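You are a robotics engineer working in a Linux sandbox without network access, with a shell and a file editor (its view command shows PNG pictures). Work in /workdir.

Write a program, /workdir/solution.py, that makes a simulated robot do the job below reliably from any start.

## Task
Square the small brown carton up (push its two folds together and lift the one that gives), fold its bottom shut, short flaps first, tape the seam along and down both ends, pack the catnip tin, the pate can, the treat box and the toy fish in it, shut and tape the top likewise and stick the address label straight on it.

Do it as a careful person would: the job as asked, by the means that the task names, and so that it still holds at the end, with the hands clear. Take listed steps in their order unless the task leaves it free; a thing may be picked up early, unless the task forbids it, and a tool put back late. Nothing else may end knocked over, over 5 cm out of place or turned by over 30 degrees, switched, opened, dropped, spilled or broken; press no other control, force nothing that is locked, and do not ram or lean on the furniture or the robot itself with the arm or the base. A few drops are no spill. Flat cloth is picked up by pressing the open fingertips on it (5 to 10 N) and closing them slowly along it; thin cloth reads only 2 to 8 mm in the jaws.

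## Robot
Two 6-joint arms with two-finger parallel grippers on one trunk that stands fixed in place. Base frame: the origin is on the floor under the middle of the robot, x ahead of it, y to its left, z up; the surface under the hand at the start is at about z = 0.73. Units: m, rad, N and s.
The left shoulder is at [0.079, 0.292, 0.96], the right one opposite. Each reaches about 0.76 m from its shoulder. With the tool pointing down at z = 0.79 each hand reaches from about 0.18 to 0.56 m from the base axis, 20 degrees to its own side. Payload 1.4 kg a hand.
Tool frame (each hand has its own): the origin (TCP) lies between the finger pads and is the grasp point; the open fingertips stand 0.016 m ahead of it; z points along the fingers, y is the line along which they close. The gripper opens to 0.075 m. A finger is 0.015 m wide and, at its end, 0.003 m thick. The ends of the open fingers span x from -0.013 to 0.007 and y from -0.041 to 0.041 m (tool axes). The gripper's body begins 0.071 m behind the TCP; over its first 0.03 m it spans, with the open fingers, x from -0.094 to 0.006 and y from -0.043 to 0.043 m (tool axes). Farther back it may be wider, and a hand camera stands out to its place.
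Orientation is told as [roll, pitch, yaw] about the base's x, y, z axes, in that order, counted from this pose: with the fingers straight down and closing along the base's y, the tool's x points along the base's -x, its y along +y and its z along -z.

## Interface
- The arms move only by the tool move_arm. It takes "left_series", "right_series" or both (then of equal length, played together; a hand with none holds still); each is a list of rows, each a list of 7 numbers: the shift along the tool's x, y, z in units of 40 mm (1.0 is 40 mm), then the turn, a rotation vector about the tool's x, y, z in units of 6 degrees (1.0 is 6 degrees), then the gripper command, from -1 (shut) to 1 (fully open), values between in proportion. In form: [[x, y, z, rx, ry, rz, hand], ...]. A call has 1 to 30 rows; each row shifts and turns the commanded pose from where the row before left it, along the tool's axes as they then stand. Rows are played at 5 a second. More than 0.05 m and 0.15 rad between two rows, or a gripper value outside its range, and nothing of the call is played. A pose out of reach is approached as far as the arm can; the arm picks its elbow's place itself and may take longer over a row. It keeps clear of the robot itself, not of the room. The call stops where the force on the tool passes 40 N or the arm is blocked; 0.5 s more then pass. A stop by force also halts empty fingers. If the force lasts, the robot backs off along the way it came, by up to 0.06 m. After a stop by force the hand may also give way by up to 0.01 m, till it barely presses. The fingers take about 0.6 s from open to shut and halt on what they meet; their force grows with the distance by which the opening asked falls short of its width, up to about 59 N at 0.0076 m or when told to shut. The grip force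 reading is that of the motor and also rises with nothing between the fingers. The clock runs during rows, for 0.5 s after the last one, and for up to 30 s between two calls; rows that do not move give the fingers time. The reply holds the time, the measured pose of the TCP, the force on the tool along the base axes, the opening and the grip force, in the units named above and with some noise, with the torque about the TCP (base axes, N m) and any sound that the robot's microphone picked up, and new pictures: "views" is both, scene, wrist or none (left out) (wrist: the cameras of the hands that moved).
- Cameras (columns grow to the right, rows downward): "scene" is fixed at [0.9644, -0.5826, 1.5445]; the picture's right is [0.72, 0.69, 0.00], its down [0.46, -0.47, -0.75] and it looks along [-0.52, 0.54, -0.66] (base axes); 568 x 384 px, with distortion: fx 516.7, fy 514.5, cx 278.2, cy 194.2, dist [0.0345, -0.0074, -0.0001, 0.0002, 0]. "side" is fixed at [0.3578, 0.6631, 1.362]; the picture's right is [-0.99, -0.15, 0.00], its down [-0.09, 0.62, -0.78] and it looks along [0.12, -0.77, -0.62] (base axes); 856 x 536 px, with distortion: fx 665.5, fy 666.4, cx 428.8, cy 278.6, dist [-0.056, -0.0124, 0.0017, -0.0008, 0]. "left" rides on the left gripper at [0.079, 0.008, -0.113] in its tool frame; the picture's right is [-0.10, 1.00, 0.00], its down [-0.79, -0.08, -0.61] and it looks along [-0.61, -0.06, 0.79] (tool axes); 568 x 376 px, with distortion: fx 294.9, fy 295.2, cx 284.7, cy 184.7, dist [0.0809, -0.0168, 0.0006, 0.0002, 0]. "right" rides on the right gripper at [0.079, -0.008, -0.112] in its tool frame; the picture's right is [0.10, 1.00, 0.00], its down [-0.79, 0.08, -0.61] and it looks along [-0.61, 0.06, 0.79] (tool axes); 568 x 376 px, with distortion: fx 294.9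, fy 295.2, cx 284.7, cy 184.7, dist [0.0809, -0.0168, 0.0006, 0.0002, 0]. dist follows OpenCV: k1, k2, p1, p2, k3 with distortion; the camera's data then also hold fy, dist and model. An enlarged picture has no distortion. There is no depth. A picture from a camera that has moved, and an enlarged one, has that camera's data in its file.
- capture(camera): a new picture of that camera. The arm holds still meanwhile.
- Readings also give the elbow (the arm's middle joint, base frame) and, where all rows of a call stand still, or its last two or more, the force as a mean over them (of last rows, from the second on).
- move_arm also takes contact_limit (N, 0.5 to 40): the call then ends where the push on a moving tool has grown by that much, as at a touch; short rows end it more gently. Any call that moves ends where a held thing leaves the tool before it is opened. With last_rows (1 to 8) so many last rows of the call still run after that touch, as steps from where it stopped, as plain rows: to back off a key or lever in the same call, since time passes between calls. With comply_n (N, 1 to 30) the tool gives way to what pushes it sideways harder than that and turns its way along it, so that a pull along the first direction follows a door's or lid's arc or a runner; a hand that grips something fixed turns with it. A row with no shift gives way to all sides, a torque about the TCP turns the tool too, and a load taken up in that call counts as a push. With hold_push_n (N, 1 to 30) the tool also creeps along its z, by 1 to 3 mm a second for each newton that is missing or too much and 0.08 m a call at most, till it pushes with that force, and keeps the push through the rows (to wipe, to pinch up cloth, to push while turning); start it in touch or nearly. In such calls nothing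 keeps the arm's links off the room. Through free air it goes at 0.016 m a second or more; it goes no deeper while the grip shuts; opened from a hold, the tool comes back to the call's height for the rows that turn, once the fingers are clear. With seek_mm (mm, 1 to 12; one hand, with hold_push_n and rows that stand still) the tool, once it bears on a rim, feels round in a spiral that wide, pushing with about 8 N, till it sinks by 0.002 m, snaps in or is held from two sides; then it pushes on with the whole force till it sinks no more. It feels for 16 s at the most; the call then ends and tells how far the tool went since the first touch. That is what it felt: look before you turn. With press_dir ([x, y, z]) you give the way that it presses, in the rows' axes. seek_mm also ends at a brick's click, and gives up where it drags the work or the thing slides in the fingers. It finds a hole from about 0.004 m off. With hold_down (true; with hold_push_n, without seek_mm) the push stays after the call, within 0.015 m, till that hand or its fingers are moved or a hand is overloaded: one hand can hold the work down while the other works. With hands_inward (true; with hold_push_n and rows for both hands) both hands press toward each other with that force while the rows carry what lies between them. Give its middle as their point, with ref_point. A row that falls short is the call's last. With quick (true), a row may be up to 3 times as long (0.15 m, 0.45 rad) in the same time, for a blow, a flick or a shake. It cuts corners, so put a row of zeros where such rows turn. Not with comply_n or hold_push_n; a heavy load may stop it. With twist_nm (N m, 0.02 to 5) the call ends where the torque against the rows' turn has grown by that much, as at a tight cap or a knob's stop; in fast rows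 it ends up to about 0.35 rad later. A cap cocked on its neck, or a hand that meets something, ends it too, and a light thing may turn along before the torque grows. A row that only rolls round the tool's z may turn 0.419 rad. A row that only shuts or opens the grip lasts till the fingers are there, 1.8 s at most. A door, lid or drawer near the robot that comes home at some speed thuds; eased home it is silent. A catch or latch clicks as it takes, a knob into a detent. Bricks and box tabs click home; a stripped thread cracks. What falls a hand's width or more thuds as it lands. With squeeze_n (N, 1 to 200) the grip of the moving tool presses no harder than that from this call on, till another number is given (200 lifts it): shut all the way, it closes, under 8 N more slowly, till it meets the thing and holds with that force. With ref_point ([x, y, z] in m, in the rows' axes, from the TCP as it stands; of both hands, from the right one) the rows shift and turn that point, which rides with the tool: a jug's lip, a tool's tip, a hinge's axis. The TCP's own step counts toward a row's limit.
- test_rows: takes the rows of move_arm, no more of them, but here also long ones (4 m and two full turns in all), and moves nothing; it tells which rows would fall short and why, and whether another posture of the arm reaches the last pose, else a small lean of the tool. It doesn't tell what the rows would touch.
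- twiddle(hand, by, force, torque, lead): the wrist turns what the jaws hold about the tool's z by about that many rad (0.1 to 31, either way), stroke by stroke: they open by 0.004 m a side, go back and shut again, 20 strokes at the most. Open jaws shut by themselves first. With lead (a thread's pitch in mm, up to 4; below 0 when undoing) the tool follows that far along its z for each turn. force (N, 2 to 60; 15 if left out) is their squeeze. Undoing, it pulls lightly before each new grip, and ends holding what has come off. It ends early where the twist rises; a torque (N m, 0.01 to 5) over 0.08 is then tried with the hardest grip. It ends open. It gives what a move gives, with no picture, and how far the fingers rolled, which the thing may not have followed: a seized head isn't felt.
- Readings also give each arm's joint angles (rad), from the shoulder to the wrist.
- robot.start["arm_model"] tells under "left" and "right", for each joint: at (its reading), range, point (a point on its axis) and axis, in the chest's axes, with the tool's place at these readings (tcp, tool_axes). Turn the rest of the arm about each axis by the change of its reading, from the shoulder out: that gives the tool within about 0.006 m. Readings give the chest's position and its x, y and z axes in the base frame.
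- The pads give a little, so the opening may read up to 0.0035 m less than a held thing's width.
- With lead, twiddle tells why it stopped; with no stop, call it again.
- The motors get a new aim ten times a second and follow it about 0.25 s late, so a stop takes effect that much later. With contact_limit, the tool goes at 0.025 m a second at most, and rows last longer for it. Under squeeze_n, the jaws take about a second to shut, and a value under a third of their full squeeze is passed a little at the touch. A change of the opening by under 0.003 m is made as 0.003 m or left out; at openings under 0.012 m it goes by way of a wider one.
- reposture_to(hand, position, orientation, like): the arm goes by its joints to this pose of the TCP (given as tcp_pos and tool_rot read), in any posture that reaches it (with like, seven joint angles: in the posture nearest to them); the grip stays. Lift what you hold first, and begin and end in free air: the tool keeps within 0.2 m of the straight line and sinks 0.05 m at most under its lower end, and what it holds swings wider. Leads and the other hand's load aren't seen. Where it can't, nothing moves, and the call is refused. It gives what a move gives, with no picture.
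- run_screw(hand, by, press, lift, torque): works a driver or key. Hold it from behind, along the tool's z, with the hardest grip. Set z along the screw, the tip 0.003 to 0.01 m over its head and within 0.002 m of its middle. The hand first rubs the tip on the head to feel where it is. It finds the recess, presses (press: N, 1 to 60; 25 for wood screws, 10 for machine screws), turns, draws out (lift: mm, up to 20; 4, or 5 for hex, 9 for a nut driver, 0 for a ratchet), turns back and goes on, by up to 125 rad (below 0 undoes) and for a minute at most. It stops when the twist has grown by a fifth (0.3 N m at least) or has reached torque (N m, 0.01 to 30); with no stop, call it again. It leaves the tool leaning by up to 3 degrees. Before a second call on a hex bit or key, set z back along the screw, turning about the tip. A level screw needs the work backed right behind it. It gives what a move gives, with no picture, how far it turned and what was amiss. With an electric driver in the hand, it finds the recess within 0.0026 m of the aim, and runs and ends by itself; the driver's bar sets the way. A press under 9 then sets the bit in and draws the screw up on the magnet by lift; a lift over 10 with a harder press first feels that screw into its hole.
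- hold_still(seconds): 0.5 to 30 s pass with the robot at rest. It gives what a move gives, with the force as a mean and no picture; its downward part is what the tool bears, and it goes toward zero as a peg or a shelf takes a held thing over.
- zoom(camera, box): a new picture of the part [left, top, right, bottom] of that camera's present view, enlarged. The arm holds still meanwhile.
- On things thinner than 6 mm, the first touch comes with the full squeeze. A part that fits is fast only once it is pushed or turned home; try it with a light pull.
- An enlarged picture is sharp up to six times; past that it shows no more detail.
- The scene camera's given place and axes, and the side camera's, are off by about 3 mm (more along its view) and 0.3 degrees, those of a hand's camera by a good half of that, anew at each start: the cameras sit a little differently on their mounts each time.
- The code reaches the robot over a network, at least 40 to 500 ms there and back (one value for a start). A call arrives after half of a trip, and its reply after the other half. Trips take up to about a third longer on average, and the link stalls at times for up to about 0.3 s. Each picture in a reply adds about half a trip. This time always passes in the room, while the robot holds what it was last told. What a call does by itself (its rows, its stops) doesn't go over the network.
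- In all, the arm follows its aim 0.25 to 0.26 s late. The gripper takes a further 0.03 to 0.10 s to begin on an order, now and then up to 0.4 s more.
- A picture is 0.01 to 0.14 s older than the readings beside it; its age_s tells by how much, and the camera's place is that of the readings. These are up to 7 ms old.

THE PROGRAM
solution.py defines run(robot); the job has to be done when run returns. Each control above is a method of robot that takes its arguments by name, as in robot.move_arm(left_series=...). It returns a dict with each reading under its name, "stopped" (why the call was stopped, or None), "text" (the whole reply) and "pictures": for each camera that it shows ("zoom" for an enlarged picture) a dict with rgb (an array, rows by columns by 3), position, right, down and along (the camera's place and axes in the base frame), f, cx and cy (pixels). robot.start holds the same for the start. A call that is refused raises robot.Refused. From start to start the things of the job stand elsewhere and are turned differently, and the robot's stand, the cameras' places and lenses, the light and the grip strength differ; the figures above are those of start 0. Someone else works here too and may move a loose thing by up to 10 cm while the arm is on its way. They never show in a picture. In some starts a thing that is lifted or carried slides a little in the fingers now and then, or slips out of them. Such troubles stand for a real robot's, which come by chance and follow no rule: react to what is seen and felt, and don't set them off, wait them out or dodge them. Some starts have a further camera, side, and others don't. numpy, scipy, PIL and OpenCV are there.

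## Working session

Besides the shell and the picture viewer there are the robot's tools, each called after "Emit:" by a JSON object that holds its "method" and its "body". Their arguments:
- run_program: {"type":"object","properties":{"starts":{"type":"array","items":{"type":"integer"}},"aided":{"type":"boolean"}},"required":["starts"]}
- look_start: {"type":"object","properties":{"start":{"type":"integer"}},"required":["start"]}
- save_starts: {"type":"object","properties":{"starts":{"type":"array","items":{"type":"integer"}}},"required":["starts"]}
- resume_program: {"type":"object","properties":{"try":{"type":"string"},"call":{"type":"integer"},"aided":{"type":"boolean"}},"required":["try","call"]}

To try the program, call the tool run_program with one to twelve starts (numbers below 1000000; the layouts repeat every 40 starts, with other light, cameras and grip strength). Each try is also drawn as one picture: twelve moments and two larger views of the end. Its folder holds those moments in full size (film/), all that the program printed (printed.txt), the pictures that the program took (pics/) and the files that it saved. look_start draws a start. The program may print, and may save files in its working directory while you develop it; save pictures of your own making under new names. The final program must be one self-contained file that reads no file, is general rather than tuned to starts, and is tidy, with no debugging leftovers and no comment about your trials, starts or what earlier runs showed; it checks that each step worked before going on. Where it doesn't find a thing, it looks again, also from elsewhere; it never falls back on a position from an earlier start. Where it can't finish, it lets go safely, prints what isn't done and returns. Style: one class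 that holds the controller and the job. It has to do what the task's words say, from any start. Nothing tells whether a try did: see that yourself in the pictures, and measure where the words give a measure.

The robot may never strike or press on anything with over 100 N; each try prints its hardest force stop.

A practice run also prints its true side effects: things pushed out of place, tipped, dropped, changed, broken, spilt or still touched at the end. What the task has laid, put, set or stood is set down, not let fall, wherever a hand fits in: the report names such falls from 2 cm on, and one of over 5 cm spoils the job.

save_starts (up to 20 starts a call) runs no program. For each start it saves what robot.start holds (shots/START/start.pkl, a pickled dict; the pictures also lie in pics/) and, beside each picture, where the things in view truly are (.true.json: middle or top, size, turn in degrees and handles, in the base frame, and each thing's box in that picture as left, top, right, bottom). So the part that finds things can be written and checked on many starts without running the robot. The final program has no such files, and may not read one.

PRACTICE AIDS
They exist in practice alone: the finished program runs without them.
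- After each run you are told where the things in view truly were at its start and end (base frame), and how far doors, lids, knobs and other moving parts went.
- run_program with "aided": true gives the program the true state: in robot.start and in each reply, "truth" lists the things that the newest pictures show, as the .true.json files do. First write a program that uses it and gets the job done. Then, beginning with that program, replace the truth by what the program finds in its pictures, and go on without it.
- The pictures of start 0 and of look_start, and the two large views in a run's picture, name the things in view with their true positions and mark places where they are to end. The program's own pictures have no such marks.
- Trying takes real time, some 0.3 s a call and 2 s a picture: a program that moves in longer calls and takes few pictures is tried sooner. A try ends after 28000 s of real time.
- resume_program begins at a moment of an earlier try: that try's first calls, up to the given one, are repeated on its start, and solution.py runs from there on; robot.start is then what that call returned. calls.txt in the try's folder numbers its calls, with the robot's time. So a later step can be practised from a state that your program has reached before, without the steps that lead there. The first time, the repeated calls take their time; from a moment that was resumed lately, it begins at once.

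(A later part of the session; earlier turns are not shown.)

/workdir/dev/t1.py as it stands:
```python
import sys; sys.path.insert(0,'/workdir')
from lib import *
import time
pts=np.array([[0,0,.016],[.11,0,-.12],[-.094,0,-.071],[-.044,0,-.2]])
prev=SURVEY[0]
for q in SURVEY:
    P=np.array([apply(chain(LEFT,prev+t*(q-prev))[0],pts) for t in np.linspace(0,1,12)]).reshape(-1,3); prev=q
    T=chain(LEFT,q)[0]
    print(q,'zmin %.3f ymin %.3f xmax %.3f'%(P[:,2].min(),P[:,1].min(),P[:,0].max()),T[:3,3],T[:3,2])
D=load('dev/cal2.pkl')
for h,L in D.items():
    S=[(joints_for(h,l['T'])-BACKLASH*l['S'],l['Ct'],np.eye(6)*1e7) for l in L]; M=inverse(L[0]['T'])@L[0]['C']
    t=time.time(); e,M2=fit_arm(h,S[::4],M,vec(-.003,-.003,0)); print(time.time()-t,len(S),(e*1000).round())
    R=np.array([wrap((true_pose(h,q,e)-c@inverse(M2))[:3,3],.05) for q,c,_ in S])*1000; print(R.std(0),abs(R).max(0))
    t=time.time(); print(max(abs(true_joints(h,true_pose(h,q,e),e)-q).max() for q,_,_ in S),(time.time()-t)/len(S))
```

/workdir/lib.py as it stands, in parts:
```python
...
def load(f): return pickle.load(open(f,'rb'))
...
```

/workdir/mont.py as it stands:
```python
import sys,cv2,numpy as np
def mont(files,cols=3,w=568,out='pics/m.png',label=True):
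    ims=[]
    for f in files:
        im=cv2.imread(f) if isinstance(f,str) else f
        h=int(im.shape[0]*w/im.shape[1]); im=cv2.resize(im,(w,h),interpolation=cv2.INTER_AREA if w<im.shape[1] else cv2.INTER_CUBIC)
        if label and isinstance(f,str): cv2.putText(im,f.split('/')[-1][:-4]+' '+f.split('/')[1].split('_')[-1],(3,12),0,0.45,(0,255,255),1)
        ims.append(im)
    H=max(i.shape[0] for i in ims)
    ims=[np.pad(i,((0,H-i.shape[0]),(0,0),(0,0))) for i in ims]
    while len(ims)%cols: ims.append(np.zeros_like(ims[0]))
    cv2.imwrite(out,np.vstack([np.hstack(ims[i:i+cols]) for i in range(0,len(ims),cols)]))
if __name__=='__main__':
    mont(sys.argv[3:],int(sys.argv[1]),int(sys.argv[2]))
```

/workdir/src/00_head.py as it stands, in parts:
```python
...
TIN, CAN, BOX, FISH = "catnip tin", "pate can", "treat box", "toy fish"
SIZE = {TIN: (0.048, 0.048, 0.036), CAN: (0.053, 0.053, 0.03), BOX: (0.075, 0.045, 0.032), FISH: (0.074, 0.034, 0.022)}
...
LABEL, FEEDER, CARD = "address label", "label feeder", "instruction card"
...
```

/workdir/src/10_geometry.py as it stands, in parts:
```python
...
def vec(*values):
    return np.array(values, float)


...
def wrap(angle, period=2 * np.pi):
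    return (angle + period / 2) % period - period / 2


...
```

```bash
cd /workdir; sed -n 291,510p src/75_carton.py; sed -n 75,162p src/10_geometry.py
```

```text
        self.remember(CARTON, motion(spot, SQUARE, 1, 0) @ K)
        self.move(0.06, **{h: way[8:-2] for h, way in ways.items()})
        self.push.clear()
        self.move(0.06, **{h: way[-2:] for h, way in ways.items()})

    def stand_up(self):
        """Bring the end that is to be worked on to the top."""
        self.achieve(lambda: self.see_carton() and self.things[CARTON][2, 2] > 0.5,
                     lambda: self.roll_over() if self.things[CARTON][2, 2] < -0.5 else self.tip_up(), tries=6)

    def turn_over(self):
        self.shear, self.flaps = np.pi - self.shear, self.flaps[::-1, [2, 1, 0, 3]]
        self.remember(CARTON, self.things[CARTON] @ pose(R=rot(np.pi * X)))
        self.stand_up()

    def carton_frame(self, toward):
        """The carton's pose, with its length counted in the direction nearer to `toward`."""
        if self.things[CARTON][:3, 0] @ toward < 0:
            self.flaps = np.roll(self.flaps, 2, axis=1)
            self.remember(CARTON, self.things[CARTON] @ level(0, 0, 0, np.pi))
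        return self.things[CARTON]

    def shift_carton(self, target):
        """Lift the open carton by a long flap and take it as far toward `target` as one grip allows."""
        K = self.things[CARTON]
        packed = list(filter(self.is_packed, SIZE))

        def plan(part, skew, hand, index, flip):
            grasp = inverse(K) @ self.solids[CARTON][index][0] @ tool(0.005 * Z, skew * X - Z, flip * Y)
            way = [blend(K, target, step) @ grasp for step in np.linspace(0, part, 5)]
            return [way[0] @ pose(-0.05 * Z), way[0], *(shifted(T, 0.006 * Z) for T in way), way[-1], way[-1] @ pose(-0.05 * Z)]

        self.opening = {h: 0.036 for h in HANDS}
        boxes = self.boxes(CARTON)
        ease, picks = self.best(lambda least, *p: self.ease(p[2], plan(*p), boxes, least=least),
                                (1, 0.6, 0.3), (0, 0.3, -0.3, 0.6, -0.6, 1, -1), HANDS, (4, 6), (1, -1), enough=0.3)
        self.note("pick", "shift", round(ease, 2), picks)  #dev
        require(ease > 0, "no arm can move the carton")
        hand, way, motion = picks[2], plan(*picks), blend(K, target, picks[0]) @ inverse(K)
        self.travel(hand, way[0])
        self.move(**{hand: way[1]})
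        self.pinch(hand)
        for name in [CARTON] + packed:
            self.remember(name, motion @ self.things[name])
        self.move(0.06, **{hand: way[2:-1]})
        self.grip(**{hand: 0.036})
        self.move(**{hand: way[-1]})

    # ------------------------------------------------------------ folding the flaps

    def hinges(self, K, pair):
        """The way from the right hand's flap of a pair to the left hand's, and the middle of each one's hinge."""
        across = K[:3, 1 - pair] * np.sign(K[1, 1 - pair])
        half, height = ((WIDTH, LONG_HINGE), (LENGTH, SHORT_HINGE))[pair]
        return across, {h: K[:3, 3] + SIGN[h] * (half + BOARD) / 2 * across + height * Z for h in HANDS}

    def flap_of(self, K, hand, pair):
        across, walls = SIGN[hand] * self.hinges(K, pair)[0], carton_panels(K, self.shear, self.flaps)
        return max((pair, pair + 2), key=lambda index: walls[index][0][:3, 3] @ across)

    def straddling_plan(self, K, hand, pair, angles, least=-np.inf):
        """How easily a hand has its flap of a pair between the jaws at these angles, and its poses: above, then at each."""
        index, boxes = 4 + self.flap_of(K, hand, pair), self.boxes(CARTON, *SIZE)
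        flaps = [carton_panels(K, self.shear, np.full((2, 4), angle))[index][0] for angle in angles]

        def plan(flip, skew):
            way = [flap @ tool(0.005 * Z, flip * SIGN[hand] * skew * X - Z, flip * SIGN[hand] * Y) for flap in flaps]
            return [way[0] @ pose(-0.055 * Z)] + way

        self.opening[hand] = 0.06
        ease, picks = self.best(lambda floor, *p: self.ease(hand, plan(*p), boxes, least=max(least, floor)),
                                (1,), (0.15, 0.35, -0.1, 0.6, -0.35, 0.85, -0.6), enough=0.6)
        return ease, plan(*picks)

    def straddle_flap(self, hand, pair, angles):
        ease, (above, *way) = self.straddling_plan(self.things[CARTON], hand, pair, angles)
        self.note("pick", "straddle", hand, round(ease, 2))  #dev
        require(ease > 0, f"the {hand} arm cannot reach its flap")
        self.travel(hand, above)
        self.move(**{hand: way[0]})
        return way

    def spread_pair(self, pair):
        """Bend two opposite flaps outward and hold them till their creases have set."""
        ways = {h: self.straddle_flap(h, pair, SPREADING) for h in HANDS}
        self.pinch(*HANDS)
        self.flaps[0, pair::2] = -0.55
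        self.move(0.06, **{h: way[1:] for h, way in ways.items()})
        self.robot.hold_still(seconds=SETTING)
        self.snap("spread", self.things[CARTON][:3, 3] + .05 * Z, .6, ("scene",)); self.err("spread", *HANDS)  #dev
        self.move(0.08, **{h: way[2:0:-1] for h, way in ways.items()})
        self.grip(left=0.036, right=0.036)
        self.move(**{h: way[1] @ pose(-0.055 * Z) for h, way in ways.items()})
        self.remember(CARTON, self.things[CARTON])

    def fold_pair(self, pair):
        """Fold two opposite flaps in, each with the outer finger of open jaws, and hold them till their creases have set.

        The carton is held by the second flap while the first is folded, and then by the first. If it is still
        askew, both short flaps go in at once, which squares it.
        """
        across, hinge = self.hinges(self.things[CARTON], pair)
        angle = {h: self.flaps[0, self.flap_of(self.things[CARTON], h, pair)] for h in HANDS}
        end, narrow, tilts = ((SQUARE, 0.02, (0.75, 0.85, 0.95)), (1.7, 0.05, (0.35, 0.45)))[pair]

        def normal(hand, a):
            return SIGN[hand] * across * np.cos(a) + Z * np.sin(a)

        def at(hand, a, tilt, lean, gap=0.002):
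            point = hinge[hand] + 0.046 * normal(hand, a + SQUARE) + gap * normal(hand, a)
            return pad_on(hand, point, across, np.interp(a, (-0.6, 0, 0.5, 1.3), (0.7, 0.35, 0.35, tilt)), lean, self.opening[hand])

        def above(hand, a, *style):
            return shifted(at(hand, a, *style, 0.015), 0.04 * normal(hand, min(a, 0) + SQUARE))

        def pad(hand):
            return vec(-0.002, SIGN[hand] * self.opening[hand] / 2, TIP)

        def fold(*hands, holder=None):
            self.move(0.08, **{h: at(h, angle[h], *style[h], 0.006) for h in hands})
            for step in range(18):
                aim = {h: min(angle[h] + 0.35, min(map(angle.get, hands)) + 0.56, end) for h in hands}
                for hand in hands:
                    self.opening[hand] = np.interp(angle[hand], (0.9, 1.25), (0.06, narrow))
                    self.push[hand] = -min(3.5 + step, 7 if angle[hand] > 0.7 else 12) * normal(hand, angle[hand] + 0.15), pad(hand)
                poses = {h: at(h, aim[h], *style[h]) if h in hands else self.aim(h) for h in HANDS}
                if holder:
                    lag, force = self.lag(holder), self.push[OTHER[holder]][0]
                    self.push[holder] = -force @ across * across - 6 * Z * (holder == first), TIP * Z
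                self.move(0.05, **poses)
                for hand in HANDS:
                    hinge[hand] += (lag - self.lag(holder)) @ across * across if holder else 0
                for hand in hands:
                    arm = apply(self.here(hand), pad(hand)) - hinge[hand]
                    angle[hand] = np.arctan2(-arm @ normal(hand, 0), arm[2]) + 0.035
                log.append("/".join("%.0f" % np.degrees(angle[h]) for h in hands))  #dev
                if min(aim.values()) == end and min(map(angle.get, hands)) > end - 0.23:
                    self.note("fold", *log); log.clear()  #dev
                    return
            self.note("fold", *log)  #dev
            raise Trouble("a flap does not give")

        log = []  #dev
        self.opening = {h: narrow for h in HANDS}
        style = {h: self.pick(h, lambda *p: [above(h, angle[h], *p), at(h, end, *p, 0.012)], tilts, (0.15, 0.25, 0.35, 0, 0.55, 0.7),
                              but=(CARTON,), also=self.solids[CARTON][4:8:2] * (pair == SHORT), enough=0.6) for h in HANDS}
        second, first = sorted(HANDS, key=angle.get)
        self.opening = {h: 0.06 for h in HANDS}
        self.travel(first, above(first, angle[first], *style[first]))
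        if angle[second] > 0.3 or pair == SHORT and abs(self.shear - SQUARE) > 0.09:
            self.travel(second, above(second, angle[second], *style[second]))
            fold(*HANDS)
        else:
            self.straddle_flap(second, pair, [angle[second]])
            self.pinch(second)
            fold(first, holder=second)
            self.snap("fold1", self.things[CARTON][:3, 3] + .05 * Z, .6, ("scene",))  #dev
            del self.push[second]
            self.grip(**{second: 0.06})
            fold(second, holder=first)
        self.robot.hold_still(seconds=SETTING)
        self.snap("fold2", self.things[CARTON][:3, 3] + .05 * Z, .6, ("scene",))  #dev
        self.push.clear()
        self.move(0.06, **{h: at(h, 1.15, *style[h]) for h in HANDS})
        self.opening = {h: 0.045 for h in HANDS}
        self.move(0.06, **{h: [at(h, 0.7, *style[h]), above(h, 0.4, *style[h])] for h in HANDS})
        self.shear, self.flaps[0, pair::2] = SQUARE, SPRING_BACK * (end - 0.1)
        self.remember(CARTON, self.things[CARTON])

    def crease_pose(self, K, hand, opening, up, lean=0.3, tilt=0.1):
        across, hinge = self.hinges(K, SHORT)
        return pad_on(hand, hinge[hand] + 0.0028 * SIGN[hand] * across + up * Z, across, tilt, lean, opening)

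    def crease(self):
        """Squeeze each short flap against its wall, so that it stays down while the long flaps are folded over it."""
        K, depth = self.things[CARTON], 0.022
        self.opening = {h: 0.05 for h in HANDS}
        style = {h: self.pick(h, lambda *p: [self.crease_pose(K, h, 0.04, up, *p) for up in (0.05, -depth)],
                              (0.3, 0.4, 0.2), (0.1, 0.2, 0.3), but=(CARTON,), enough=0.5) for h in HANDS}

        def at(opening, up):
            return {h: self.crease_pose(K, h, opening, up, *style[h]) for h in HANDS}

        for hand, T in at(0.04, 0.05).items():
            self.travel(hand, T)
        self.settle(*HANDS, tries=2)
        self.push = {h: (-4 * Z, TIP * Z) for h in HANDS}
        self.move(0.05, **at(0.042, -depth))
        self.flaps[0, SHORT::2] = 1.64
        for opening in (0.036, 0.025, 0.0133):
            self.opening = {h: opening for h in HANDS}
            self.send({h: [self.solve(h, T)] * 2 for h, T in at(opening, -depth).items()}, squeeze_n=30)
        self.robot.hold_still(seconds=SETTING)
        self.snap("crease", K[:3, 3], .5, ("scene",)); self.err("crease", *HANDS)  #dev
        self.push.clear()
        self.opening = {h: 0.045 for h in HANDS}
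        self.move(0.06, **at(0.035, -depth / 2))
        self.move(0.08, **at(0.035, 0.03))
        self.remember(CARTON, K)

    def creasing_ease(self, K, least):
        boxes = self.boxes(CARTON, *SIZE)
        return min(self.ease(h, [self.crease_pose(K, h, 0.04, up) for up in (0.05, -0.022)], boxes, least=least) for h in HANDS)

    def fold_short_flaps(self):
        def fold():
            self.bring_carton(self.creasing_ease, *CREASING_PLACE)
            return self.fold_pair(SHORT) if self.flaps[0, SHORT::2].min() < 0.75 else self.crease()

        self.achieve(lambda: self.see_carton() and self.flaps[0, SHORT::2].min() > 1.5, fold, tries=6)

    def fold_long_flaps(self):
        def fold():
            self.bring_carton(self.taping_ease, *TAPING_PLACE)
            self.fold_pair(LONG)

        self.achieve(lambda: self.see_carton() and self.flaps[0, LONG::2].min() > 0.7, fold)
def tool(tip, along, closing):
    """Tool pose with the fingertips at `tip`, the fingers `along` and the jaws `closing`."""
    z = unit(along)
    x = unit(np.cross(closing, z))
    return pose(tip - TIP * z, np.stack([x, np.cross(z, x), z], 1))


def pad_on(hand, point, across, tilt, lean, opening):
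    """Tool pose with the end of the outer finger's pad on `point`, for two hands that face each other.

    `across` runs from the right hand to the left. The fingers `tilt` toward the other hand and `lean` ahead.
    """
    along = -SIGN[hand] * across * np.sin(tilt) - rot(-lean * across) @ Z * np.cos(tilt)
    return tool(point, along, across) @ pose((0.002, -SIGN[hand] * opening / 2, 0))


def grasp_on(name, yaw, tilt=0.0, lean=0.0):
    """Tool pose in the frame of one of the goods. The camera is toward `yaw`; `tilt` raises it."""
    R = rot(yaw * Z) @ rot(lean * X) @ rot(-tilt * Y) @ rot(np.pi * X)
    return pose(max(SIZE[name][2] - 0.014, 0.011) * Z, R) @ pose((0.002, 0, -0.008))


def grasp_yaws(name):
    return np.arange(0, 2 * np.pi, np.pi / 9 if name in ROUND else np.pi)


def hovering(T, height=HOVER):
    return [T, shifted(T, height * Z)]


def stowed(name):
    """The poses of one of the goods and of the tool that sets it down, in the upright carton's frame."""
    along, across, _, tilt = STOWAGE[name]
    place = pose((along, across, BOARD / 2 - SHORT_HINGE))
    grasp = grasp_on(name, np.pi * (along < 0), tilt, PACKING_LEAN * np.sign(along * across))
    return place, shifted(place @ grasp, PACKING_LEAN * GRIPPED[name] / 3 * Z)


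def fold_pose(K, first, hand, shear, skew):
    """Tool pose with a fingertip's edge on a fold of the lying carton, as its walls go from `first` to `shear`.

    The left fold stays on the mat and slides toward the right one, which rises.
    """
    along, inward = K[:3, 0], rot(skew * Z) @ K[:3, 0] * SIGN[hand]
    slid = 0.6 * WIDTH * (np.cos(first) - max(np.cos(shear), 0)) - (LENGTH + WIDTH * np.cos(first)) / 2
    point, tilt = np.r_[K[:2, 3], MAT + BOARD] + slid * along, max(0.55, (shear - 1.05) * (hand == LEFT))
    if hand == RIGHT:
        point += (LENGTH + WIDTH * np.cos(shear)) * along + (WIDTH * np.sin(shear) - 0.0007) * Z
    T = tool(point, inward * np.sin(tilt) - Z * np.cos(tilt), -SIGN[hand] * inward) @ pose(0.002 * X)
    return shifted(T, -(0.003 + FOLD_OPENING[hand] / 2) * (inward * np.cos(tilt) + Z * np.sin(tilt)))


def gun_grasp(flipped, tilt=0.0):
    """Tool pose in the gun's frame; flipped, the camera is toward the roller. The fingers `tilt` toward the roller."""
    return pose((0.05 if flipped else 0.04, 0, -0.009), rot(-tilt * Y) @ DOWN @ rot(flipped * np.pi * Z))


def gun_at(run, tilt=None):
    """The gun's pose in the seam's frame once its roller has `run` so far past the middle, and the normal there.

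    The handle tilts ahead toward the far end, so that the blade keeps off the tape.
    """
    turn = np.sign(run) * np.clip((abs(run) - SEAM_END) / ROLLER_RADIUS, 0, SQUARE)
    normal = vec(np.sin(turn), 0, np.cos(turn))
    touch = vec(np.clip(run, -SEAM_END, SEAM_END), 0, min(0, SEAM_END + ROLLER_RADIUS * SQUARE - abs(run)))
    R = rot((tilt or np.interp(run, (0, 0.1), (0.1, 0.88))) * Y) @ np.stack([-Z, -X, Y], 1)
    return pose(touch + ROLLER_RADIUS * normal - R @ ROLLER, R), normal


def label_grasp(skew, pitch, flip):
    """Tool pose in the label's frame that pinches its free end, or a corner there if the fingers are skewed."""
    tip = vec(-0.017, -0.026 * np.clip(skew / 0.6, -1, 1), 0)
    return pose(-0.028 * X, rot(pitch * Y)) @ tool(tip, heading(skew), flip * Z) @ pose(0.002 * X)


def press_pose(along, across, bearing, tilt):
    """Tool pose in the seam's frame with both fingertips on the carton's top."""
    return level(along, across, 0, bearing) @ tool(0 * Z, X * np.sin(tilt) - Z * np.cos(tilt), Y)


def dabs(place, spots, tilt, bearing, roll):
    """Tool poses that press the fingertips on one spot of the label after the other."""
    return [shifted(place @ press_pose(*spot, bearing, tilt) @ level(0, 0, 0, roll), up * Z)
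            for spot in spots for up in (0.018, -0.008, 0.018)]


# ---------------------------------------------------------------- kinematics
```

```bash
cd /workdir; cat src/80_tape.py src/85_label.py; cat lib.py | head -60; cat w/t1.py
```

```text
    # ------------------------------------------------------------ taping

    def take_gun(self, grasp):
        self.opening[LEFT] = 0.05
        self.pick_up(LEFT, GUN, grasp)

    def lay_gun(self, T):
        """See to it that the gun lies at T."""
        def is_there():
            self.see(GUN, LEFT)
            distance, angle = apart(self.things[GUN] @ pose(ROLL), T @ pose(ROLL))
            return distance < 0.015 and angle < 0.12

        def carry():
            def plan(tilt):
                return [*hovering(self.things[GUN] @ gun_grasp(False, tilt)), *hovering(T @ gun_grasp(False, tilt))]

            self.take_gun(gun_grasp(False, *self.pick(LEFT, plan, (0, 0.15, 0.3, 0.45, -0.12), but=(GUN,), enough=0.4)))
            self.put_down(LEFT, T)

        self.achieve(is_there, carry, park=False)

    def turn_gun(self):
        """Lay the gun across the mat's left edge, where the hand can grip it either way round."""
        self.opening[LEFT] = 0.05

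        def rest(ahead, yaw):
            return level(self.front + ahead, self.side - 0.065, MAT + GUN_HEIGHT, yaw) @ pose(-ROLL)

        self.gun_rest = rest(*self.pick(LEFT, lambda *p: [T for flipped in (False, True) for T in hovering(rest(*p) @ gun_grasp(flipped))],
                                        (0.08, 0.11, 0.14, 0.17), np.arange(-1.9, -0.6, 0.1), but=(GUN,), enough=0.7))
        self.lay_gun(self.gun_rest)

    def taping_plan(self, K, least=-np.inf):
        """How easily the carton at K is taped, and where the right hand holds it: first on the seam, then beside it."""
        seam, boxes = K @ SEAM, self.boxes(CARTON, GUN, *SIZE)
        _, grasp = self.carried.get(LEFT, (GUN, gun_grasp(True)))
        poses = [seam @ gun_at(run)[0] @ grasp for run in (-TAPE_RUN, -CORNER, HANDOVER, 0.03, CORNER, TAPE_RUN)]
        with self.as_if_holding(LEFT, GUN, grasp):
            ease = self.ease(LEFT, poses, boxes, least=least)
            if ease <= least:
                return ease, []
            arms = [self.balls(LEFT, self.posture(LEFT, T)) for T in poses]
        holds = []
        for opening, passing, choices in ((0.04, arms[2:], ((0, 0.03, -0.03), (-0.06,), (1.3, 1.57, 1.05), (0.8, 0.95, 0.6))),
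                                          (FULL_OPENING, arms[:3], ((0.055, 0.04), (0,), (0.8, 0.96, 1.1, 1.22), (0.8, 0.95)))):
            self.opening[RIGHT] = opening
            rating, picks = self.best(lambda least, *p: self.ease(RIGHT, hovering(seam @ press_pose(*p), 0.02), boxes, passing, least),
                                      *choices, enough=0.8)
            ease, holds = min(ease, rating), [picks] + holds
        return ease, holds

    def taping_ease(self, K, least):
        return self.taping_plan(K, least)[0]

    def roll(self, seam, runs):
        """Roll the gun over these stations, easing off round the corners, and tell what was heard."""
        grasp, sounds = self.carried[LEFT][1], ""
        roller = apply(inverse(grasp), ROLLER)
        for run in runs:
            T, normal = gun_at(run)
            force = np.interp(abs(abs(run) - CORNER), (0.011, 0.02), (1.5, ROLLER_FORCE))
            aimed, reached = (apply(inverse(seam) @ tool_pose, roller)[1] for tool_pose in (self.aim(LEFT), self.here(LEFT)))
            self.push[LEFT] = seam[:3, :3] @ (0.5 * np.cross(Y, normal) - force * normal), roller
            self.move(0.04, left=seam @ shifted(T, np.clip(aimed - reached / 2, -0.02, 0.02) * Y) @ grasp)
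            sounds += str(self.reply.get("heard"))
            self.note("roll", round(run * 1000), (1000 * apply(inverse(seam) @ self.here(LEFT), roller)).round(), self.reply.get("heard"))  #dev
        self.check_hold(LEFT)
        return sounds

    def tape_seam(self):
        """Hold the long flaps down and run the gun up the near end, along the seam and down the far end."""
        if self.flaps[0, LONG::2].max() < 1.2:
            self.bring_carton(self.taping_ease, *TAPING_PLACE)
        if apart(self.things[GUN], self.gun_rest)[0] > 0.03:
            self.lay_gun(self.gun_rest)
        self.take_gun(gun_grasp(True))
        seam = self.carton_frame(X) @ SEAM
        self.travel(LEFT, seam @ shifted(gun_at(-CORNER)[0], vec(-0.035, 0.07, 0.07)) @ gun_grasp(True))
        self.see_gun_in_hand()
        self.see_carton()
        require(apart(seam, self.things[CARTON] @ SEAM)[0] < 0.02, "the carton is not where it was")
        seam, grasp = self.things[CARTON] @ SEAM, self.carried[LEFT][1]
        ease, (first, second) = self.taping_plan(self.things[CARTON])
        self.note("pick", "tape", round(ease, 2), first, second)  #dev

        def hold(picks, up=0.0):
            return shifted(seam @ press_pose(*picks), up * Z)

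        def gun(run, off, up=0.0, tilt=None):
            T, normal = gun_at(run, tilt)
            return seam @ shifted(T, off * normal + up * Z) @ grasp

        across_seam = self.pick(RIGHT, lambda *picks: [hold(picks), hold(picks, 0.07)], (first[0], 0.02, 0), (0,), (0.8, 0.96),
                                (first[3], 1.1), but=(CARTON,), enough=0.3)
        self.travel(RIGHT, hold(across_seam, 0.07))
        self.move(right=hold(across_seam, 0.045))
        self.push[RIGHT] = -14 * Z, TIP * Z
        self.move(0.04, right=[hold(across_seam), hold(first)])
        self.move(left=[gun(-TAPE_RUN, 0.02, 0.09), gun(-TAPE_RUN, 0.01)])
        self.err("hold", RIGHT)  #dev
        require(abs(self.lag(RIGHT)[2]) < 0.018, "the long flaps do not close")
        self.settle(LEFT, point=apply(inverse(grasp), ROLLER), within=0.003, tries=3)
        self.push[LEFT] = 2.5 * seam[:3, 0], apply(inverse(grasp), ROLLER)
        self.move(0.02, left=gun(-TAPE_RUN, 0))
        round_corner = vec(-0.02, -0.012, -0.004, 0.004, 0.012, 0.02)
        sounds = self.roll(seam, [-TAPE_RUN, -0.168, -0.153, *(round_corner - CORNER), -0.075, HANDOVER])
        require("rip" in sounds and "snap" not in sounds, "the tape does not stick")

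        del self.push[RIGHT]
        self.opening[RIGHT] = 0.04
        self.move(0.08, right=[hold(first, 0.03), hold(second, 0.03)])
        self.push[RIGHT] = -13 * Z, TIP * Z
        self.move(0.04, right=hold(second))
        self.flaps[0, LONG::2] = SQUARE
        self.remember(CARTON, self.things[CARTON])
        sounds = self.roll(seam, [-0.02, 0.01, 0.04, 0.06, 0.08, *(round_corner + CORNER), 0.153, 0.168, TAPE_RUN])
        require("snap" not in sounds, "the tape has torn")

        self.push[LEFT] = -2 * seam[:3, 0], apply(inverse(grasp), ROLLER)
        self.move(0.04, left=gun(TAPE_RUN, 0, tilt=0.35))
        self.note("cut", self.reply.get("heard"))  #dev
        del self.push[LEFT]
        self.move(0.06, left=[gun(TAPE_RUN, 0.02, tilt=0.35), gun(TAPE_RUN, 0.02, 0.09, tilt=0.35)])
        self.push.clear()
        self.move(right=hold(second, 0.03))
        self.taped = True

    def tape_end(self):
        self.taped = False
        self.achieve(lambda: self.see_carton() and self.taped and self.see_tape(), self.tape_seam)

    # ------------------------------------------------------------ the label

    def laying_plan(self, hand, skew, flip, least=-np.inf):
        """How easily a hand lays the label on a long flap; its pitch, the place, and how the other hand presses."""
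        boxes, helper, styles = self.boxes(LABEL, *SIZE), OTHER[hand], {}
        places = [self.things[CARTON] @ SEAM @ level(0, side * LABEL_ASIDE, 0, yaw) for side in (-1, 1) for yaw in (0, np.pi)]
        self.opening = {h: 0.0 for h in HANDS}

        def rate(floor, pitch, index):
            floor, laid = max(least, floor), places[index] @ label_grasp(skew, pitch, flip)
            ease = self.ease(hand, hovering(shifted(laid, 0.015 * Z)), boxes, least=floor)
            if ease <= floor:
                return ease
            arms = [self.balls(hand, self.posture(hand, laid))]
            rating, styles[pitch, index] = self.best(
                lambda low, *p: self.ease(helper, dabs(places[index], LABEL_HOLDS[::2], *p)[::3], boxes, arms, max(floor, low)),
                (0.3, 0.5, 0.7, 0.9), np.arange(0, 6.2, 0.3), (0, 0.8, -0.8, 1.6, -1.6), enough=0.7)
            return min(ease, rating)

        ease, (pitch, index) = self.best(rate, (0.45, 0.6), range(4), enough=0.55)
        return ease, pitch, inverse(self.things[CARTON]) @ places[index], styles.get((pitch, index))

    def take_label(self):
        """Pinch the end of the label that overhangs the feeder, and lift it off."""
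        label, boxes = self.things[LABEL], self.boxes(LABEL)

        def plan(pitch, skew, flip):
            T = self.things[LABEL] @ label_grasp(skew, pitch, flip)
            return [shifted(T, -0.04 * heading(yaw_of(label) + skew)), T, shifted(T, 0.09 * Z)]

        def rate(least, pitch, skew, flip, hand):
            self.opening[hand] = 0.035
            ease = self.ease(hand, plan(pitch, skew, flip), boxes, least=least)
            return ease if ease <= least else min(ease, self.laying_plan(hand, skew, flip, least)[0])

        ease, (*picks, hand) = self.best(rate, (0.15, 0.3, 0.45, 0.6), (0, 0.3, -0.3, 0.6, -0.6, 0.9, -0.9), (1, -1),
                                         (RIGHT, LEFT), enough=0.5)
        self.note("pick", "label", round(ease, 2), picks, hand)  #dev
        require(ease > 0, "no arm can take the label")
        self.label_hold = hand, *picks[1:], *self.laying_plan(hand, *picks[1:])[1:]
        self.opening[hand] = 0.035
        self.travel(hand, plan(*picks)[0])
        self.see(FEEDER, hand)
        distance, angle = apart(label, self.things[LABEL])
        require(distance < 0.012 and angle < 0.2, "the label is not where it was")
        before, on, above = plan(*picks)
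        self.move(**{hand: before})
        self.settle(hand, within=0.003)
        self.move(0.05, **{hand: on})
        self.settle(hand, tries=2)
        self.grip(**{hand: 0.0})
        self.carried[hand] = LABEL, label_grasp(picks[1], 0, picks[2])
        del self.solids[LABEL]
        self.move(0.05, **{hand: above})

    def lay_label(self):
        """Lay the label down from its far end, hold it while the finger is drawn from under it, and press it on."""
        if not self.carried:
            self.take_label()
        self.see_carton()
        hand, skew, flip, pitch, place, style = self.label_hold
        helper, place = OTHER[hand], self.things[CARTON] @ place
        laid = place @ label_grasp(skew, pitch, flip)
        arc = [shifted(laid, 0.1 * place[:3, :3] @ vec(1 - np.cos(slope), 0, np.sin(slope))) for slope in np.linspace(pitch + 0.15, 0, 5)]
        self.note("pick", "lay", pitch, place[:3, 3], style)  #dev
        self.travel(hand, shifted(arc[0], 0.03 * Z))
        self.settle(hand)
        self.snap("hang", place[:3, 3], .3)  #dev
        self.move(0.04, **{hand: arc})
        self.snap("laid", place[:3, 3], .3); self.err("laid", hand)  #dev
        holding = dabs(place, LABEL_HOLDS, *style)
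        self.travel(helper, shifted(holding[0], 0.03 * Z))
        self.move(0.05, **{helper: holding[:-1]})
        self.snap("held", place[:3, 3], .3); self.err("held", *HANDS)  #dev
        del self.carried[hand]
        self.opening[hand] = 0.014
        self.move(0.015, **{hand: [shifted(laid, 0.005 * Z), shifted(laid, 0.003 * Z - 0.035 * place[:3, 0])]})
        self.snap("out", place[:3, 3], .3); self.err("out", hand)  #dev
        self.move(**{hand: shifted(laid, 0.06 * Z - 0.08 * place[:3, 0])})
        self.things[LABEL] = place
        self.park(hand)
        self.move(0.06, **{helper: holding[-1:] + dabs(place, itertools.product((-0.04, -0.014, 0.014, 0.043), (-0.02, 0.02)), *style)})

    def stick_label(self):
        self.achieve(lambda: self.see_carton() and self.see_label(), self.lay_label)
import glob,pickle
exec(''.join(open(f).read() for f in sorted(glob.glob('/workdir/src/*.py'))))
from mont import mont
np.set_printoptions(precision=3,suppress=True,linewidth=220)
def load(f): return pickle.load(open(f,'rb'))
def plane_view(p,origin,u,v,size,res,tick=0.01):
    """picture of the plane origin+a*u+b*v (a right, b up), with tick marks"""
    a=np.arange(size[0],size[1],res); b=np.arange(size[3],size[2],-res)
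    P=vec(*origin)+a[None,:,None]*vec(*u)+b[:,None,None]*vec(*v); uv=project(p,P).astype(np.float32)
    im=cv2.remap(p['rgb'][:,:,::-1].copy(),uv[...,0],uv[...,1],cv2.INTER_CUBIC)
    if tick:
        for i in np.arange(np.ceil(size[0]/tick),size[1]/tick):
            for j in np.arange(np.ceil(size[2]/tick),size[3]/tick):
                c=(int(round((i*tick-size[0])/res)),int(round((size[3]-j*tick)/res))); cv2.circle(im,c,1 if (i%5 or j%5) else 3,(255,0,0),-1)
                if i%5==0 and j%5==0: cv2.putText(im,'%d,%d'%(round(i*tick*1000),round(j*tick*1000)),(c[0]+3,c[1]-3),0,.4,(255,255,255),1)
    return im
def loadpng(f):
    import json
    p=json.load(open(f[:-4]+'.json')); p['rgb']=cv2.imread(f)[:,:,::-1].copy(); p['pose']=stated_pose(p); return p
from lib import *
import time
P=load('runs/009_start0/p_survey.pkl'); ck=load('runs/009_start0/ck_cal.pkl'); o=vec(-.006,-.0045,0)
for h in HANDS:
    c=np.array([np.median(p['rgb'][mat_mask(p['rgb'])>0],0) for p in P if p['camera']==h]); print(h,(c/c[:,1:2]).round(2)[:,(0,2)].ravel(),c[:,1])
    c=np.median(c/c[:,1:2],0)
    for p in P:
        if p['camera']==h:
            p['tint']=np.float32(MAT_TINT/c); b=placed(p['pose']@inverse(ck['mount'][h]),hand_balls(h,0)); p['hidden']=hidden_by(p,[b[:18:2],b[1:18:2],b[12:29]])
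TR={FEEDER:(.615,-.24,MAT,0),CARD:(.705,.07,MAT,0),GUN:(.396,.323,.761,.035),TIN:(.368,-.196,MAT,0),CAN:(.418,-.288,MAT,0),BOX:(.448,-.195,MAT,.05),FISH:(.657,-.101,MAT,-.8)}
ims=[p['rgb'][:,:,::-1].copy() for p in P]
for n,t in TR.items():
    t0=time.time(); T=level(*(t[:3]+o),t[3]); s,F=locate(P,looks_of(n),[T@level(.02,.01,0,.1)],.05,.3); print(n,round(s,2),((F-T)[:2,3]*1000).round(1),np.degrees(yaw_of(F)-t[3]).round(1),round(time.time()-t0,2))
    for p,im in zip(P,ims):
        for c,*_ in posed(F,looks_of(n)):
            uv=project(p,c)
            if abs(uv-250).max()<700: cv2.polylines(im,[(uv*16).astype(np.int32)],True,(255,0,255),1,cv2.LINE_AA,4)
mont([ims[i] for i in (1,15,19)]+[cv2.cvtColor(np.uint8(255*(evidence(P[i])[:12].min(0)>0)),cv2.COLOR_GRAY2BGR) for i in (1,15,19)],3,520)
```

```bash
cd /workdir; for s in 6 15 22; do grep -v calibration runs/062_start$s/notes.txt | cut -c1-150 | grep -v -E "^\[42 .* see (instr|catnip|pate|treat|toy)|pick spot|end (left|right)"; done
```

```text
[42 93s] mat 0.382 0.46
[42 93s] see label feeder 0.53 [ 0.69  -0.084] 14
[42 93s] see tape gun 0.64 [0.485 0.431] 1
[42 93s] see carton 0.61 [0.504 0.168 0.738] yaw -74 up 0 shear 2 [0. 0. 0. 0.]
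[42 93s] offset [-0.005 -0.005 -0.   ] [-0.003 -0.004  0.   ]
[43 93s] no truth tape gun
[44 126s] DONE survey real 190 cpu 39
[44 126s] pick pate can right 1 [0, 0, 0, 1.75]
[46 132s] see pate can 0.62 [ 0.442 -0.172] 0
[46 132s] off pate can [1. 3. 0.] 0.0 tilt 0
[55 148s] pick catnip tin right 0.83 [0, 0, 0, 1.75]
[57 153s] see catnip tin 0.63 [ 0.49  -0.078] 0
[71 175s] pick toy fish right 0.79 [0, 0, -0.2, 0.0]
[73 179s] see toy fish 0.61 [ 0.551 -0.204] 142
[85 200s] pick treat box right 0.51 [0, 0.4, 0, 3.14]
[88 211s] see treat box 0.65 [ 0.569 -0.112] 90
[95 222s] TEXT stopped in row 4 (right hand): the held thing left the tool; the commanded pose is now the measured one
[96 224s] TROUBLE the treat box is not in the hand check_hold < send < send < move < pick_up < set_aside < achieve
[98 224s] SNAP trouble bb=0 bt=0 bw=178 fb=0 ft=0 rb=-0 rt=-0 rw=2
[100 230s] see treat box 0.48 [ 0.575 -0.112] 90
[102 234s] see treat box 0.55 [ 0.575 -0.112] 90
[102 234s] pick treat box right 0.47 [-0.35, 0.4, -0.2, 3.14]
[104 240s] see treat box 0.15 [ 0.562 -0.116] 83
[106 249s] see treat box 0.55 [ 0.479 -0.104] 89
[106 249s] TROUBLE the treat box is not where it was require < pick_up < set_aside < achieve
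[107 249s] SNAP trouble bb=0 bt=0 bw=178 rb=-0 rt=-0 rw=2
[107 249s] pick treat box right 1 [0, 0, 0, 3.14]
[109 256s] see treat box 0.69 [ 0.479 -0.104] 89
[122 278s] DONE clear_mat real 358 cpu 45
[126 290s] see carton 0.78 [0.502 0.169 0.738] yaw -74 up 0 shear 2 [0. 0. 0. 0.]
[127 290s] FAIL line 3560, in scipy < line 2306, in carton_truth < line 2343, in check_carton < line 2365, in see_carton < line 2194, in achieve < lin
[130 290s] SNAP end 
[42 84s] mat 0.182 0.572
[42 84s] see label feeder 0.64 [ 0.511 -0.094] 0
[42 84s] see tape gun 0.59 [0.29  0.467] 2
[42 84s] see carton 0.76 [0.359 0.27  0.738] yaw 172 up 0 shear 2 [0. 0. 0. 0.]
[42 84s] offset [-0.005 -0.005 -0.   ] [-0.008 -0.003  0.   ]
[43 84s] no truth tape gun
[44 115s] DONE survey real 202 cpu 43
[44 115s] pick catnip tin right 1 [0, 0, 0, 1.75]
[46 120s] see catnip tin 0.68 [ 0.246 -0.161] 0
[56 137s] pick treat box right 1 [0, 0, -0.2, 3.14]
[58 144s] see treat box 0.68 [ 0.345 -0.167] 59
[68 161s] pick toy fish right 1 [0, 0, 0, 0.0]
[70 166s] see toy fish 0.63 [ 0.231 -0.023] -98
[82 184s] pick pate can right 0.58 [0, 0, 0.2, 5.93]
[84 191s] see pate can 0.72 [0.431 0.082] 0
[98 215s] DONE clear_mat real 323 cpu 44
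[102 226s] see carton 0.75 [0.357 0.271 0.738] yaw 172 up 0 shear 2 [0. 0. 0. 0.]
[103 226s] FAIL line 3560, in scipy < line 2306, in carton_truth < line 2343, in check_carton < line 2365, in see_carton < line 2194, in achieve < lin
[107 226s] SNAP end 
[42 82s] mat 0.23 0.372
[42 82s] see label feeder 0.65 [ 0.548 -0.308] 14
[42 82s] see tape gun 0.64 [0.31  0.258] 0
[42 82s] see carton 0.78 [ 0.349 -0.009  0.738] yaw -100 up 0 shear 2 [0. 0. 0. 0.]
[42 82s] offset [-0.005 -0.006 -0.   ] [-0.007 -0.005  0.   ]
[43 114s] DONE survey real 206 cpu 44
[43 114s] pick catnip tin right 0.63 [0, 0, 0, 1.4]
[45 119s] see catnip tin 0.66 [ 0.25  -0.231] 0
[58 139s] pick pate can right 1 [0, 0, 0, 1.4]
[60 143s] see pate can 0.65 [ 0.33  -0.258] 0
[72 160s] pick toy fish right 0.49 [0, 0.4, 0, 3.14]
[74 167s] see toy fish 0.6 [ 0.428 -0.335] 82
[74 167s] off toy fish [-0. -2.  0.] 2.4 tilt 0
[86 188s] pick treat box right 0.79 [0, 0, -0.2, 3.14]
[88 194s] see treat box 0.72 [ 0.515 -0.181] -1
[101 216s] DONE clear_mat real 336 cpu 46
[105 226s] see carton 0.81 [ 0.35  -0.009  0.738] yaw -99 up 0 shear 2 [0. 0. 0. 0.]
[106 226s] FAIL line 3560, in scipy < line 2306, in carton_truth < line 2343, in check_carton < line 2365, in see_carton < line 2194, in achieve < lin
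[110 226s] SNAP end 
```

```bash
cd /workdir; ls runs/062_start22/pics | tail -12; tail -8 runs/062_start22/calls.txt | cut -c1-200; grep SNAP runs/062_start8/notes.txt runs/062_start26/notes.txt | cut -c1-150; python3 mont.py 2 560 $(ls runs/062_start22/pics/10[3-6]*.png) runs/062_start22/s0110_end_side.jpg
```

```text
130_right.json
130_right.png
131_scene.json
131_scene.png
132_scene.json
132_scene.png
133_zoom.json
133_zoom.png
134_side.json
134_side.png
135_zoom.json
135_zoom.png
103 224.1 s move_arm
104 225.0 s move_arm
105 226.0 s move_arm
106 226.8 s capture
107 227.1 s capture
108 227.3 s zoom
109 227.6 s capture
110 227.9 s zoom
runs/062_start8/notes.txt:[111 217s] SNAP end carton leaflet[0.899, 0.072, 0.865] y-80.0 t0 bb=0 bt=0 bw=178 fb=0 ft=0 lt=0 lw=2
runs/062_start26/notes.txt:[98 216s] SNAP trouble bb=0 bt=0 bw=178 ft=0 rb=-0 rt=-0 rw=2
runs/062_start26/notes.txt:[114 259s] SNAP trouble bb=0 bt=0 bw=178 ft=0 rt=-0 rw=2
runs/062_start26/notes.txt:[130 298s] SNAP trouble bb=0 bt=0 bw=178 ft=0 rt=-0 rw=2
runs/062_start26/notes.txt:[145 337s] SNAP trouble bb=0 bt=0 bw=178 ft=0 rt=-0 rw=2
runs/062_start26/notes.txt:[159 375s] SNAP trouble bb=0 bt=0 bw=178 ft=0 rt=-0 rw=2
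runs/062_start26/notes.txt:[173 410s] SNAP trouble bb=0 bt=0 bw=178 ft=0 rb=-0 rt=-0 rw=2
runs/062_start26/notes.txt:[178 417s] SNAP end ls: cannot access 'runs/062_start22/pics/10[3-6]*.png': No such file or directory
```

View /workdir/pics/m.png

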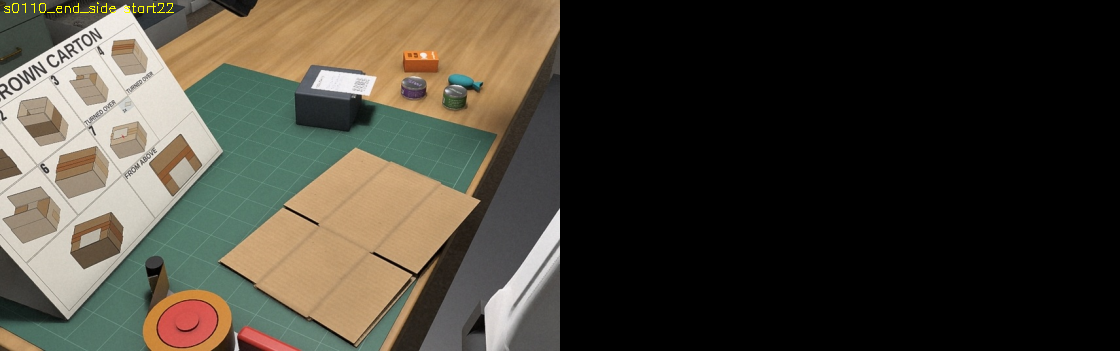

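```bash
cd /workdir; ls runs/062_start22/pics | grep png | tr '\n' ' ' | cut -c1-900; echo; cat runs/062_start22/printed.txt | head; ./r -c "
from lib import *
L=load('runs/062_start22/log.pkl')
for e in L[-3:]: print(e['n'],list(e['r'].keys())[:8],e['r']['text'][-300:])
D=load('runs/062_start22/data.pkl')
for d in D: print(d['kind'],d['arg'],d['n'],[p['id'] for p in d['pics']][:3],list(d.get('truth',{})))
print([k for k in D[-1]['pics'][0]])
"
```

```text
000_left.png 000_right.png 000_scene.png 000_side.png 003_left.png 004_right.png 006_left.png 008_right.png 011_left.png 012_right.png 014_left.png 015_right.png 020_left.png 021_right.png 024_left.png 025_right.png 027_left.png 028_right.png 031_left.png 032_right.png 037_left.png 038_right.png 040_left.png 042_right.png 045_left.png 046_right.png 048_left.png 050_right.png 054_left.png 055_right.png 059_right.png 077_right.png 094_right.png 110_right.png 129_left.png 130_right.png 131_scene.png 132_scene.png 133_zoom.png 134_side.png 135_zoom.png 

103 ['stopped', 'text', 'time', 'left_tcp_pos', 'left_tool_rot', 'left_contact_force', 'left_torque', 'left_opening'] : 0.0
right_grasp_force: 38.8
right_joint angles: [-0.326, -0.208, 0.0, 1.325, 1.34, 0.679, 1.82]
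right_elbow: [0.027, -0.2891, 1.2179]
right joints allow a turn about the tool's z of: [0.175, -4.189]
chest position: [0.0, -0.0, 0.9602]
chest axes: [[1.0, 0.0, 0.0], [0.0, 1.0, 0.0], [0.0, 0.0, 1.0]]
104 ['stopped', 'text', 'time', 'left_tcp_pos', 'left_tool_rot', 'left_contact_force', 'left_mean force', 'left_torque'] : 0.0
right_grasp_force: 39.2
right_joint angles: [-0.326, -0.211, 0.0, 1.326, 1.34, 0.675, 1.831]
right_elbow: [0.027, -0.2891, 1.2179]
left joints allow a turn about the tool's z of: [4.189, -0.175]
chest position: [0.0, -0.0, 0.9602]
chest axes: [[1.0, 0.0, 0.0], [0.0, 1.0, 0.0], [0.0, 0.0, 1.0]]
105 ['stopped', 'text', 'time', 'left_tcp_pos', 'left_tool_rot', 'left_contact_force', 'left_mean force', 'left_torque']  0.0
right_grasp_force: 38.5
right_joint angles: [-0.326, -0.211, 0.0, 1.326, 1.34, 0.675, 1.831]
right_elbow: [0.027, -0.2891, 1.2179]
right joints allow a turn about the tool's z of: [0.175, -4.189]
chest position: [0.0, -0.0, 0.9602]
chest axes: [[1.0, 0.0, 0.0], [0.0, 1.0, 0.0], [0.0, 0.0, 1.0]]
survey None 42 ['002_left', '005_left', '008_left'] ['label feeder', 'tape gun', 'catnip tin', 'pate can', 'treat box', 'toy fish', 'carton']
see catnip tin 45 ['045_right'] ['catnip tin']
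see pate can 60 ['060_right'] ['pate can']
see toy fish 74 ['074_right'] ['toy fish']
see treat box 88 ['088_right'] ['treat box']
carton None 105 ['104_left', '105_right'] []
['position', 'right', 'down', 'along', 'f', 'cx', 'cy', 'fy', 'dist', 'model', 'age_s', 'pose', 'tint', 'hidden', 'id']
```

```bash
cd /workdir; for s in 6 8 15 22 26; do echo $s $(grep -E "capture|zoom" runs/062_start$s/calls.txt | awk '{print $1 substr($4,1,1)}' | tr '\n' ' '); done; cat runs/062_start22/pics/131_scene.json | head -c 600; ls shots | head -50 | tr '\n' ' '; python3 -c "
import json,glob
for f in sorted(glob.glob('shots/26/pics/*.true.json')):
    d=json.load(open(f)); d=d if isinstance(d,list) else d.get('things',d); print(f,[t['name'].replace('small brown carton','') for t in d])
"
```

```text
6 43c 97c 98z 107z 127c 128c 129z 130z
8 108c 109z 110c 111z
15 43c 103c 104c 105z 106c 107z
22 106c 107c 108z 109c 110z
26 43c 97c 98z 114z 130z 145z 159z 173z 176c 177z 178z
{"position": [1.0436, -0.8762, 1.7793], "right": [0.7769, 0.6297, 0.0], "down": [0.4127, -0.5091, -0.7553], "along": [-0.4756, 0.5868, -0.6554], "f": 516.7, "cx": 278.2, "cy": 194.2, "fy": 514.5, "dist": [0.0345, -0.0074, -0.0001, 0.0002, 0], "model": "radial", "age_s": 0.022}0 1 10 11 12 13 14 15 16 17 18 19 2 20 21 22 23 24 25 26 27 28 29 3 30 31 32 33 34 35 36 37 38 39 4 5 6 7 8 9 shots/26/pics/000_left.true.json ['', 'catnip tin', ' inside', 'pate can', 'treat box', 'toy fish', 'address label', ' left wall', ' left bottom flap', ' front bottom flap', ' left top flap', ' front top flap', ' right wall', ' right top flap', ' back wall', ' back top flap']
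shots/26/pics/000_right.true.json ['', 'catnip tin', ' inside', 'pate can', 'treat box', 'toy fish', 'address label', ' left wall', ' left bottom flap', ' front bottom flap', ' left top flap', ' front top flap', ' right wall', ' right top flap', ' back wall', ' back top flap']
shots/26/pics/000_scene.true.json ['', 'catnip tin', ' inside', 'pate can', 'treat box', 'toy fish', 'address label', ' left wall', ' left bottom flap', ' front bottom flap', ' left top flap', ' front top flap', ' right wall', ' right top flap', ' back wall', ' back top flap']
shots/26/pics/000_side.true.json ['', 'catnip tin', ' inside', 'pate can', 'treat box', 'toy fish', 'address label', ' left wall', ' left bottom flap', ' front bottom flap', ' left top flap', ' front top flap', ' right wall', ' right top flap', ' back wall', ' back top flap']
```

```bash
cd /workdir; cat lg.py | head -20; python3 lg.py 062_start8 84 87 right; python3 lg.py 062_start6 90 96 right; python3 lg.py 062_start26 91 96 right
```

```text
"""lg.py RUN FROM TO [hands]: tip, error and force by call"""
import sys; from lib import *
d=glob.glob('runs/%03d_*'%int(sys.argv[1]))[0] if sys.argv[1].isdigit() else 'runs/'+sys.argv[1]
ck=load((sorted(glob.glob(d+'/ck_*.pkl')) or ['runs/009_start0/ck_cal.pkl'])[0])
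for e in load(d+'/log.pkl'):
    if int(sys.argv[2])<=e['n']<=int(sys.argv[3]) and e['moved']:
        o=''
        for h in sys.argv[4:] or HANDS:
            q=joints_for(h,read_pose(e['r'],h)); p=apply(true_pose(h,q,ck['errors'][h]),TIP*Z); a=apply(true_pose(h,e['goal'][h],ck['errors'][h]),TIP*Z)
            o+=' %s %s e%s F%s o%.4f'%(h[0],p.round(3),((p-a)*1000).round().astype(int),e['r'][h+'_contact_force'],e['r'][h+'_opening'])
        print(e['n'],o)
84  r [ 0.715 -0.035  0.803] e[2 7 9] F[-2.0, -1.0, 2.1] o0.0122
85  r [ 0.642 -0.064  0.74 ] e[-15  -1 -24] F[5.2, 2.6, -2.0] o0.0122
86  r [ 0.662 -0.058  0.831] e[5 6 7] F[-0.1, 0.9, -2.7] o0.0122
87  r [ 0.659 -0.059  0.827] e[1 5 3] F[-0.6, -0.4, -1.6] o0.0122
90  r [ 0.571 -0.112  0.771] e[-1  2 -2] F[0.4, -0.3, 0.9] o0.0675
91  r [ 0.571 -0.112  0.745] e[-1  2  2] F[-0.2, 0.6, 3.6] o0.0675
92  r [ 0.571 -0.112  0.744] e[-1  3  2] F[-0.2, 0.5, 3.1] o0.0675
93  r [ 0.57  -0.112  0.744] e[-1  2  2] F[-3.1, -1.8, 5.6] o0.0675
94  r [ 0.571 -0.111  0.742] e[0 3 0] F[-3.3, -1.3, 3.4] o0.0518
95  r [ 0.572 -0.111  0.776] e[0 3 3] F[0.4, -0.5, -0.9] o0.0353
91  r [ 0.438 -0.183  0.765] e[ 0  1 -1] F[0.1, -0.1, 2.0] o0.0000
92  r [ 0.457 -0.176  0.754] e[19  8 19] F[1.2, 0.0, 4.8] o0.0000
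93  r [ 0.459 -0.176  0.753] e[21  8 18] F[1.0, 0.4, 7.6] o0.0000
94  r [ 0.458 -0.176  0.753] e[20  8 17] F[1.4, 0.3, 9.1] o0.0000
95  r [ 0.458 -0.176  0.753] e[20  8 17] F[1.1, 1.1, 9.2] o0.0000
96  r [ 0.441 -0.181  0.767] e[3 3 2] F[0.5, -0.6, -1.4] o0.0000
```

```bash
cd /workdir; cat > w/far.py <<'E'
from lib import *
L=load('w/layouts.pkl')
for i in range(40):
    T={t['name']:t for t in L[i]['truth']} if isinstance(L[i]['truth'],list) else L[i]['truth']
    for n in SIZE:
        c=vec(*T[n]['centre']); r=[np.hypot(c[0]-.06,c[1]-y) for y in (.3,-.3)]
        if min(r)>.63: print(i,n,c[:2],'len',round(wrap(T[n]['yaw']+90*(n==BOX),180)),'r',np.round(r,3),'az',np.degrees([np.arctan2(c[1]-y,c[0]-.06) for y in (.3,-.3)]).round(),'label',T[LABEL]['centre'][:2],'card',L[i]['card'][:2,3])
E
./r w/far.py; grep -H -E "pick (catnip|pate|treat|toy)" /tmp/mock_*.txt | awk -F'[][]' '{split($2,a,","); if (a[1]!=0 || a[2]!=0 || a[3]<-0.6) print}' | sed 's/.tmp.mock_//; s/.txt: *[0-9]* pick//' | cut -c1-70 | paste - - | column -t -s$'\t'
```

```text
8 treat box [ 0.719 -0.037] len -75 r [0.74 0.71] az [-27.  22.] label [0.644, -0.272] card [0.803 0.065]
10 treat box [0.67  0.013] len -72 r [0.674 0.686] az [-25.  27.] label [0.64, -0.14] card [0.782 0.113]
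35 catnip tin [0.665 0.042] len -19 r [0.658 0.695] az [-23.  29.] label [0.624, -0.101] card [0.81  0.126]bash: column: command not found
```

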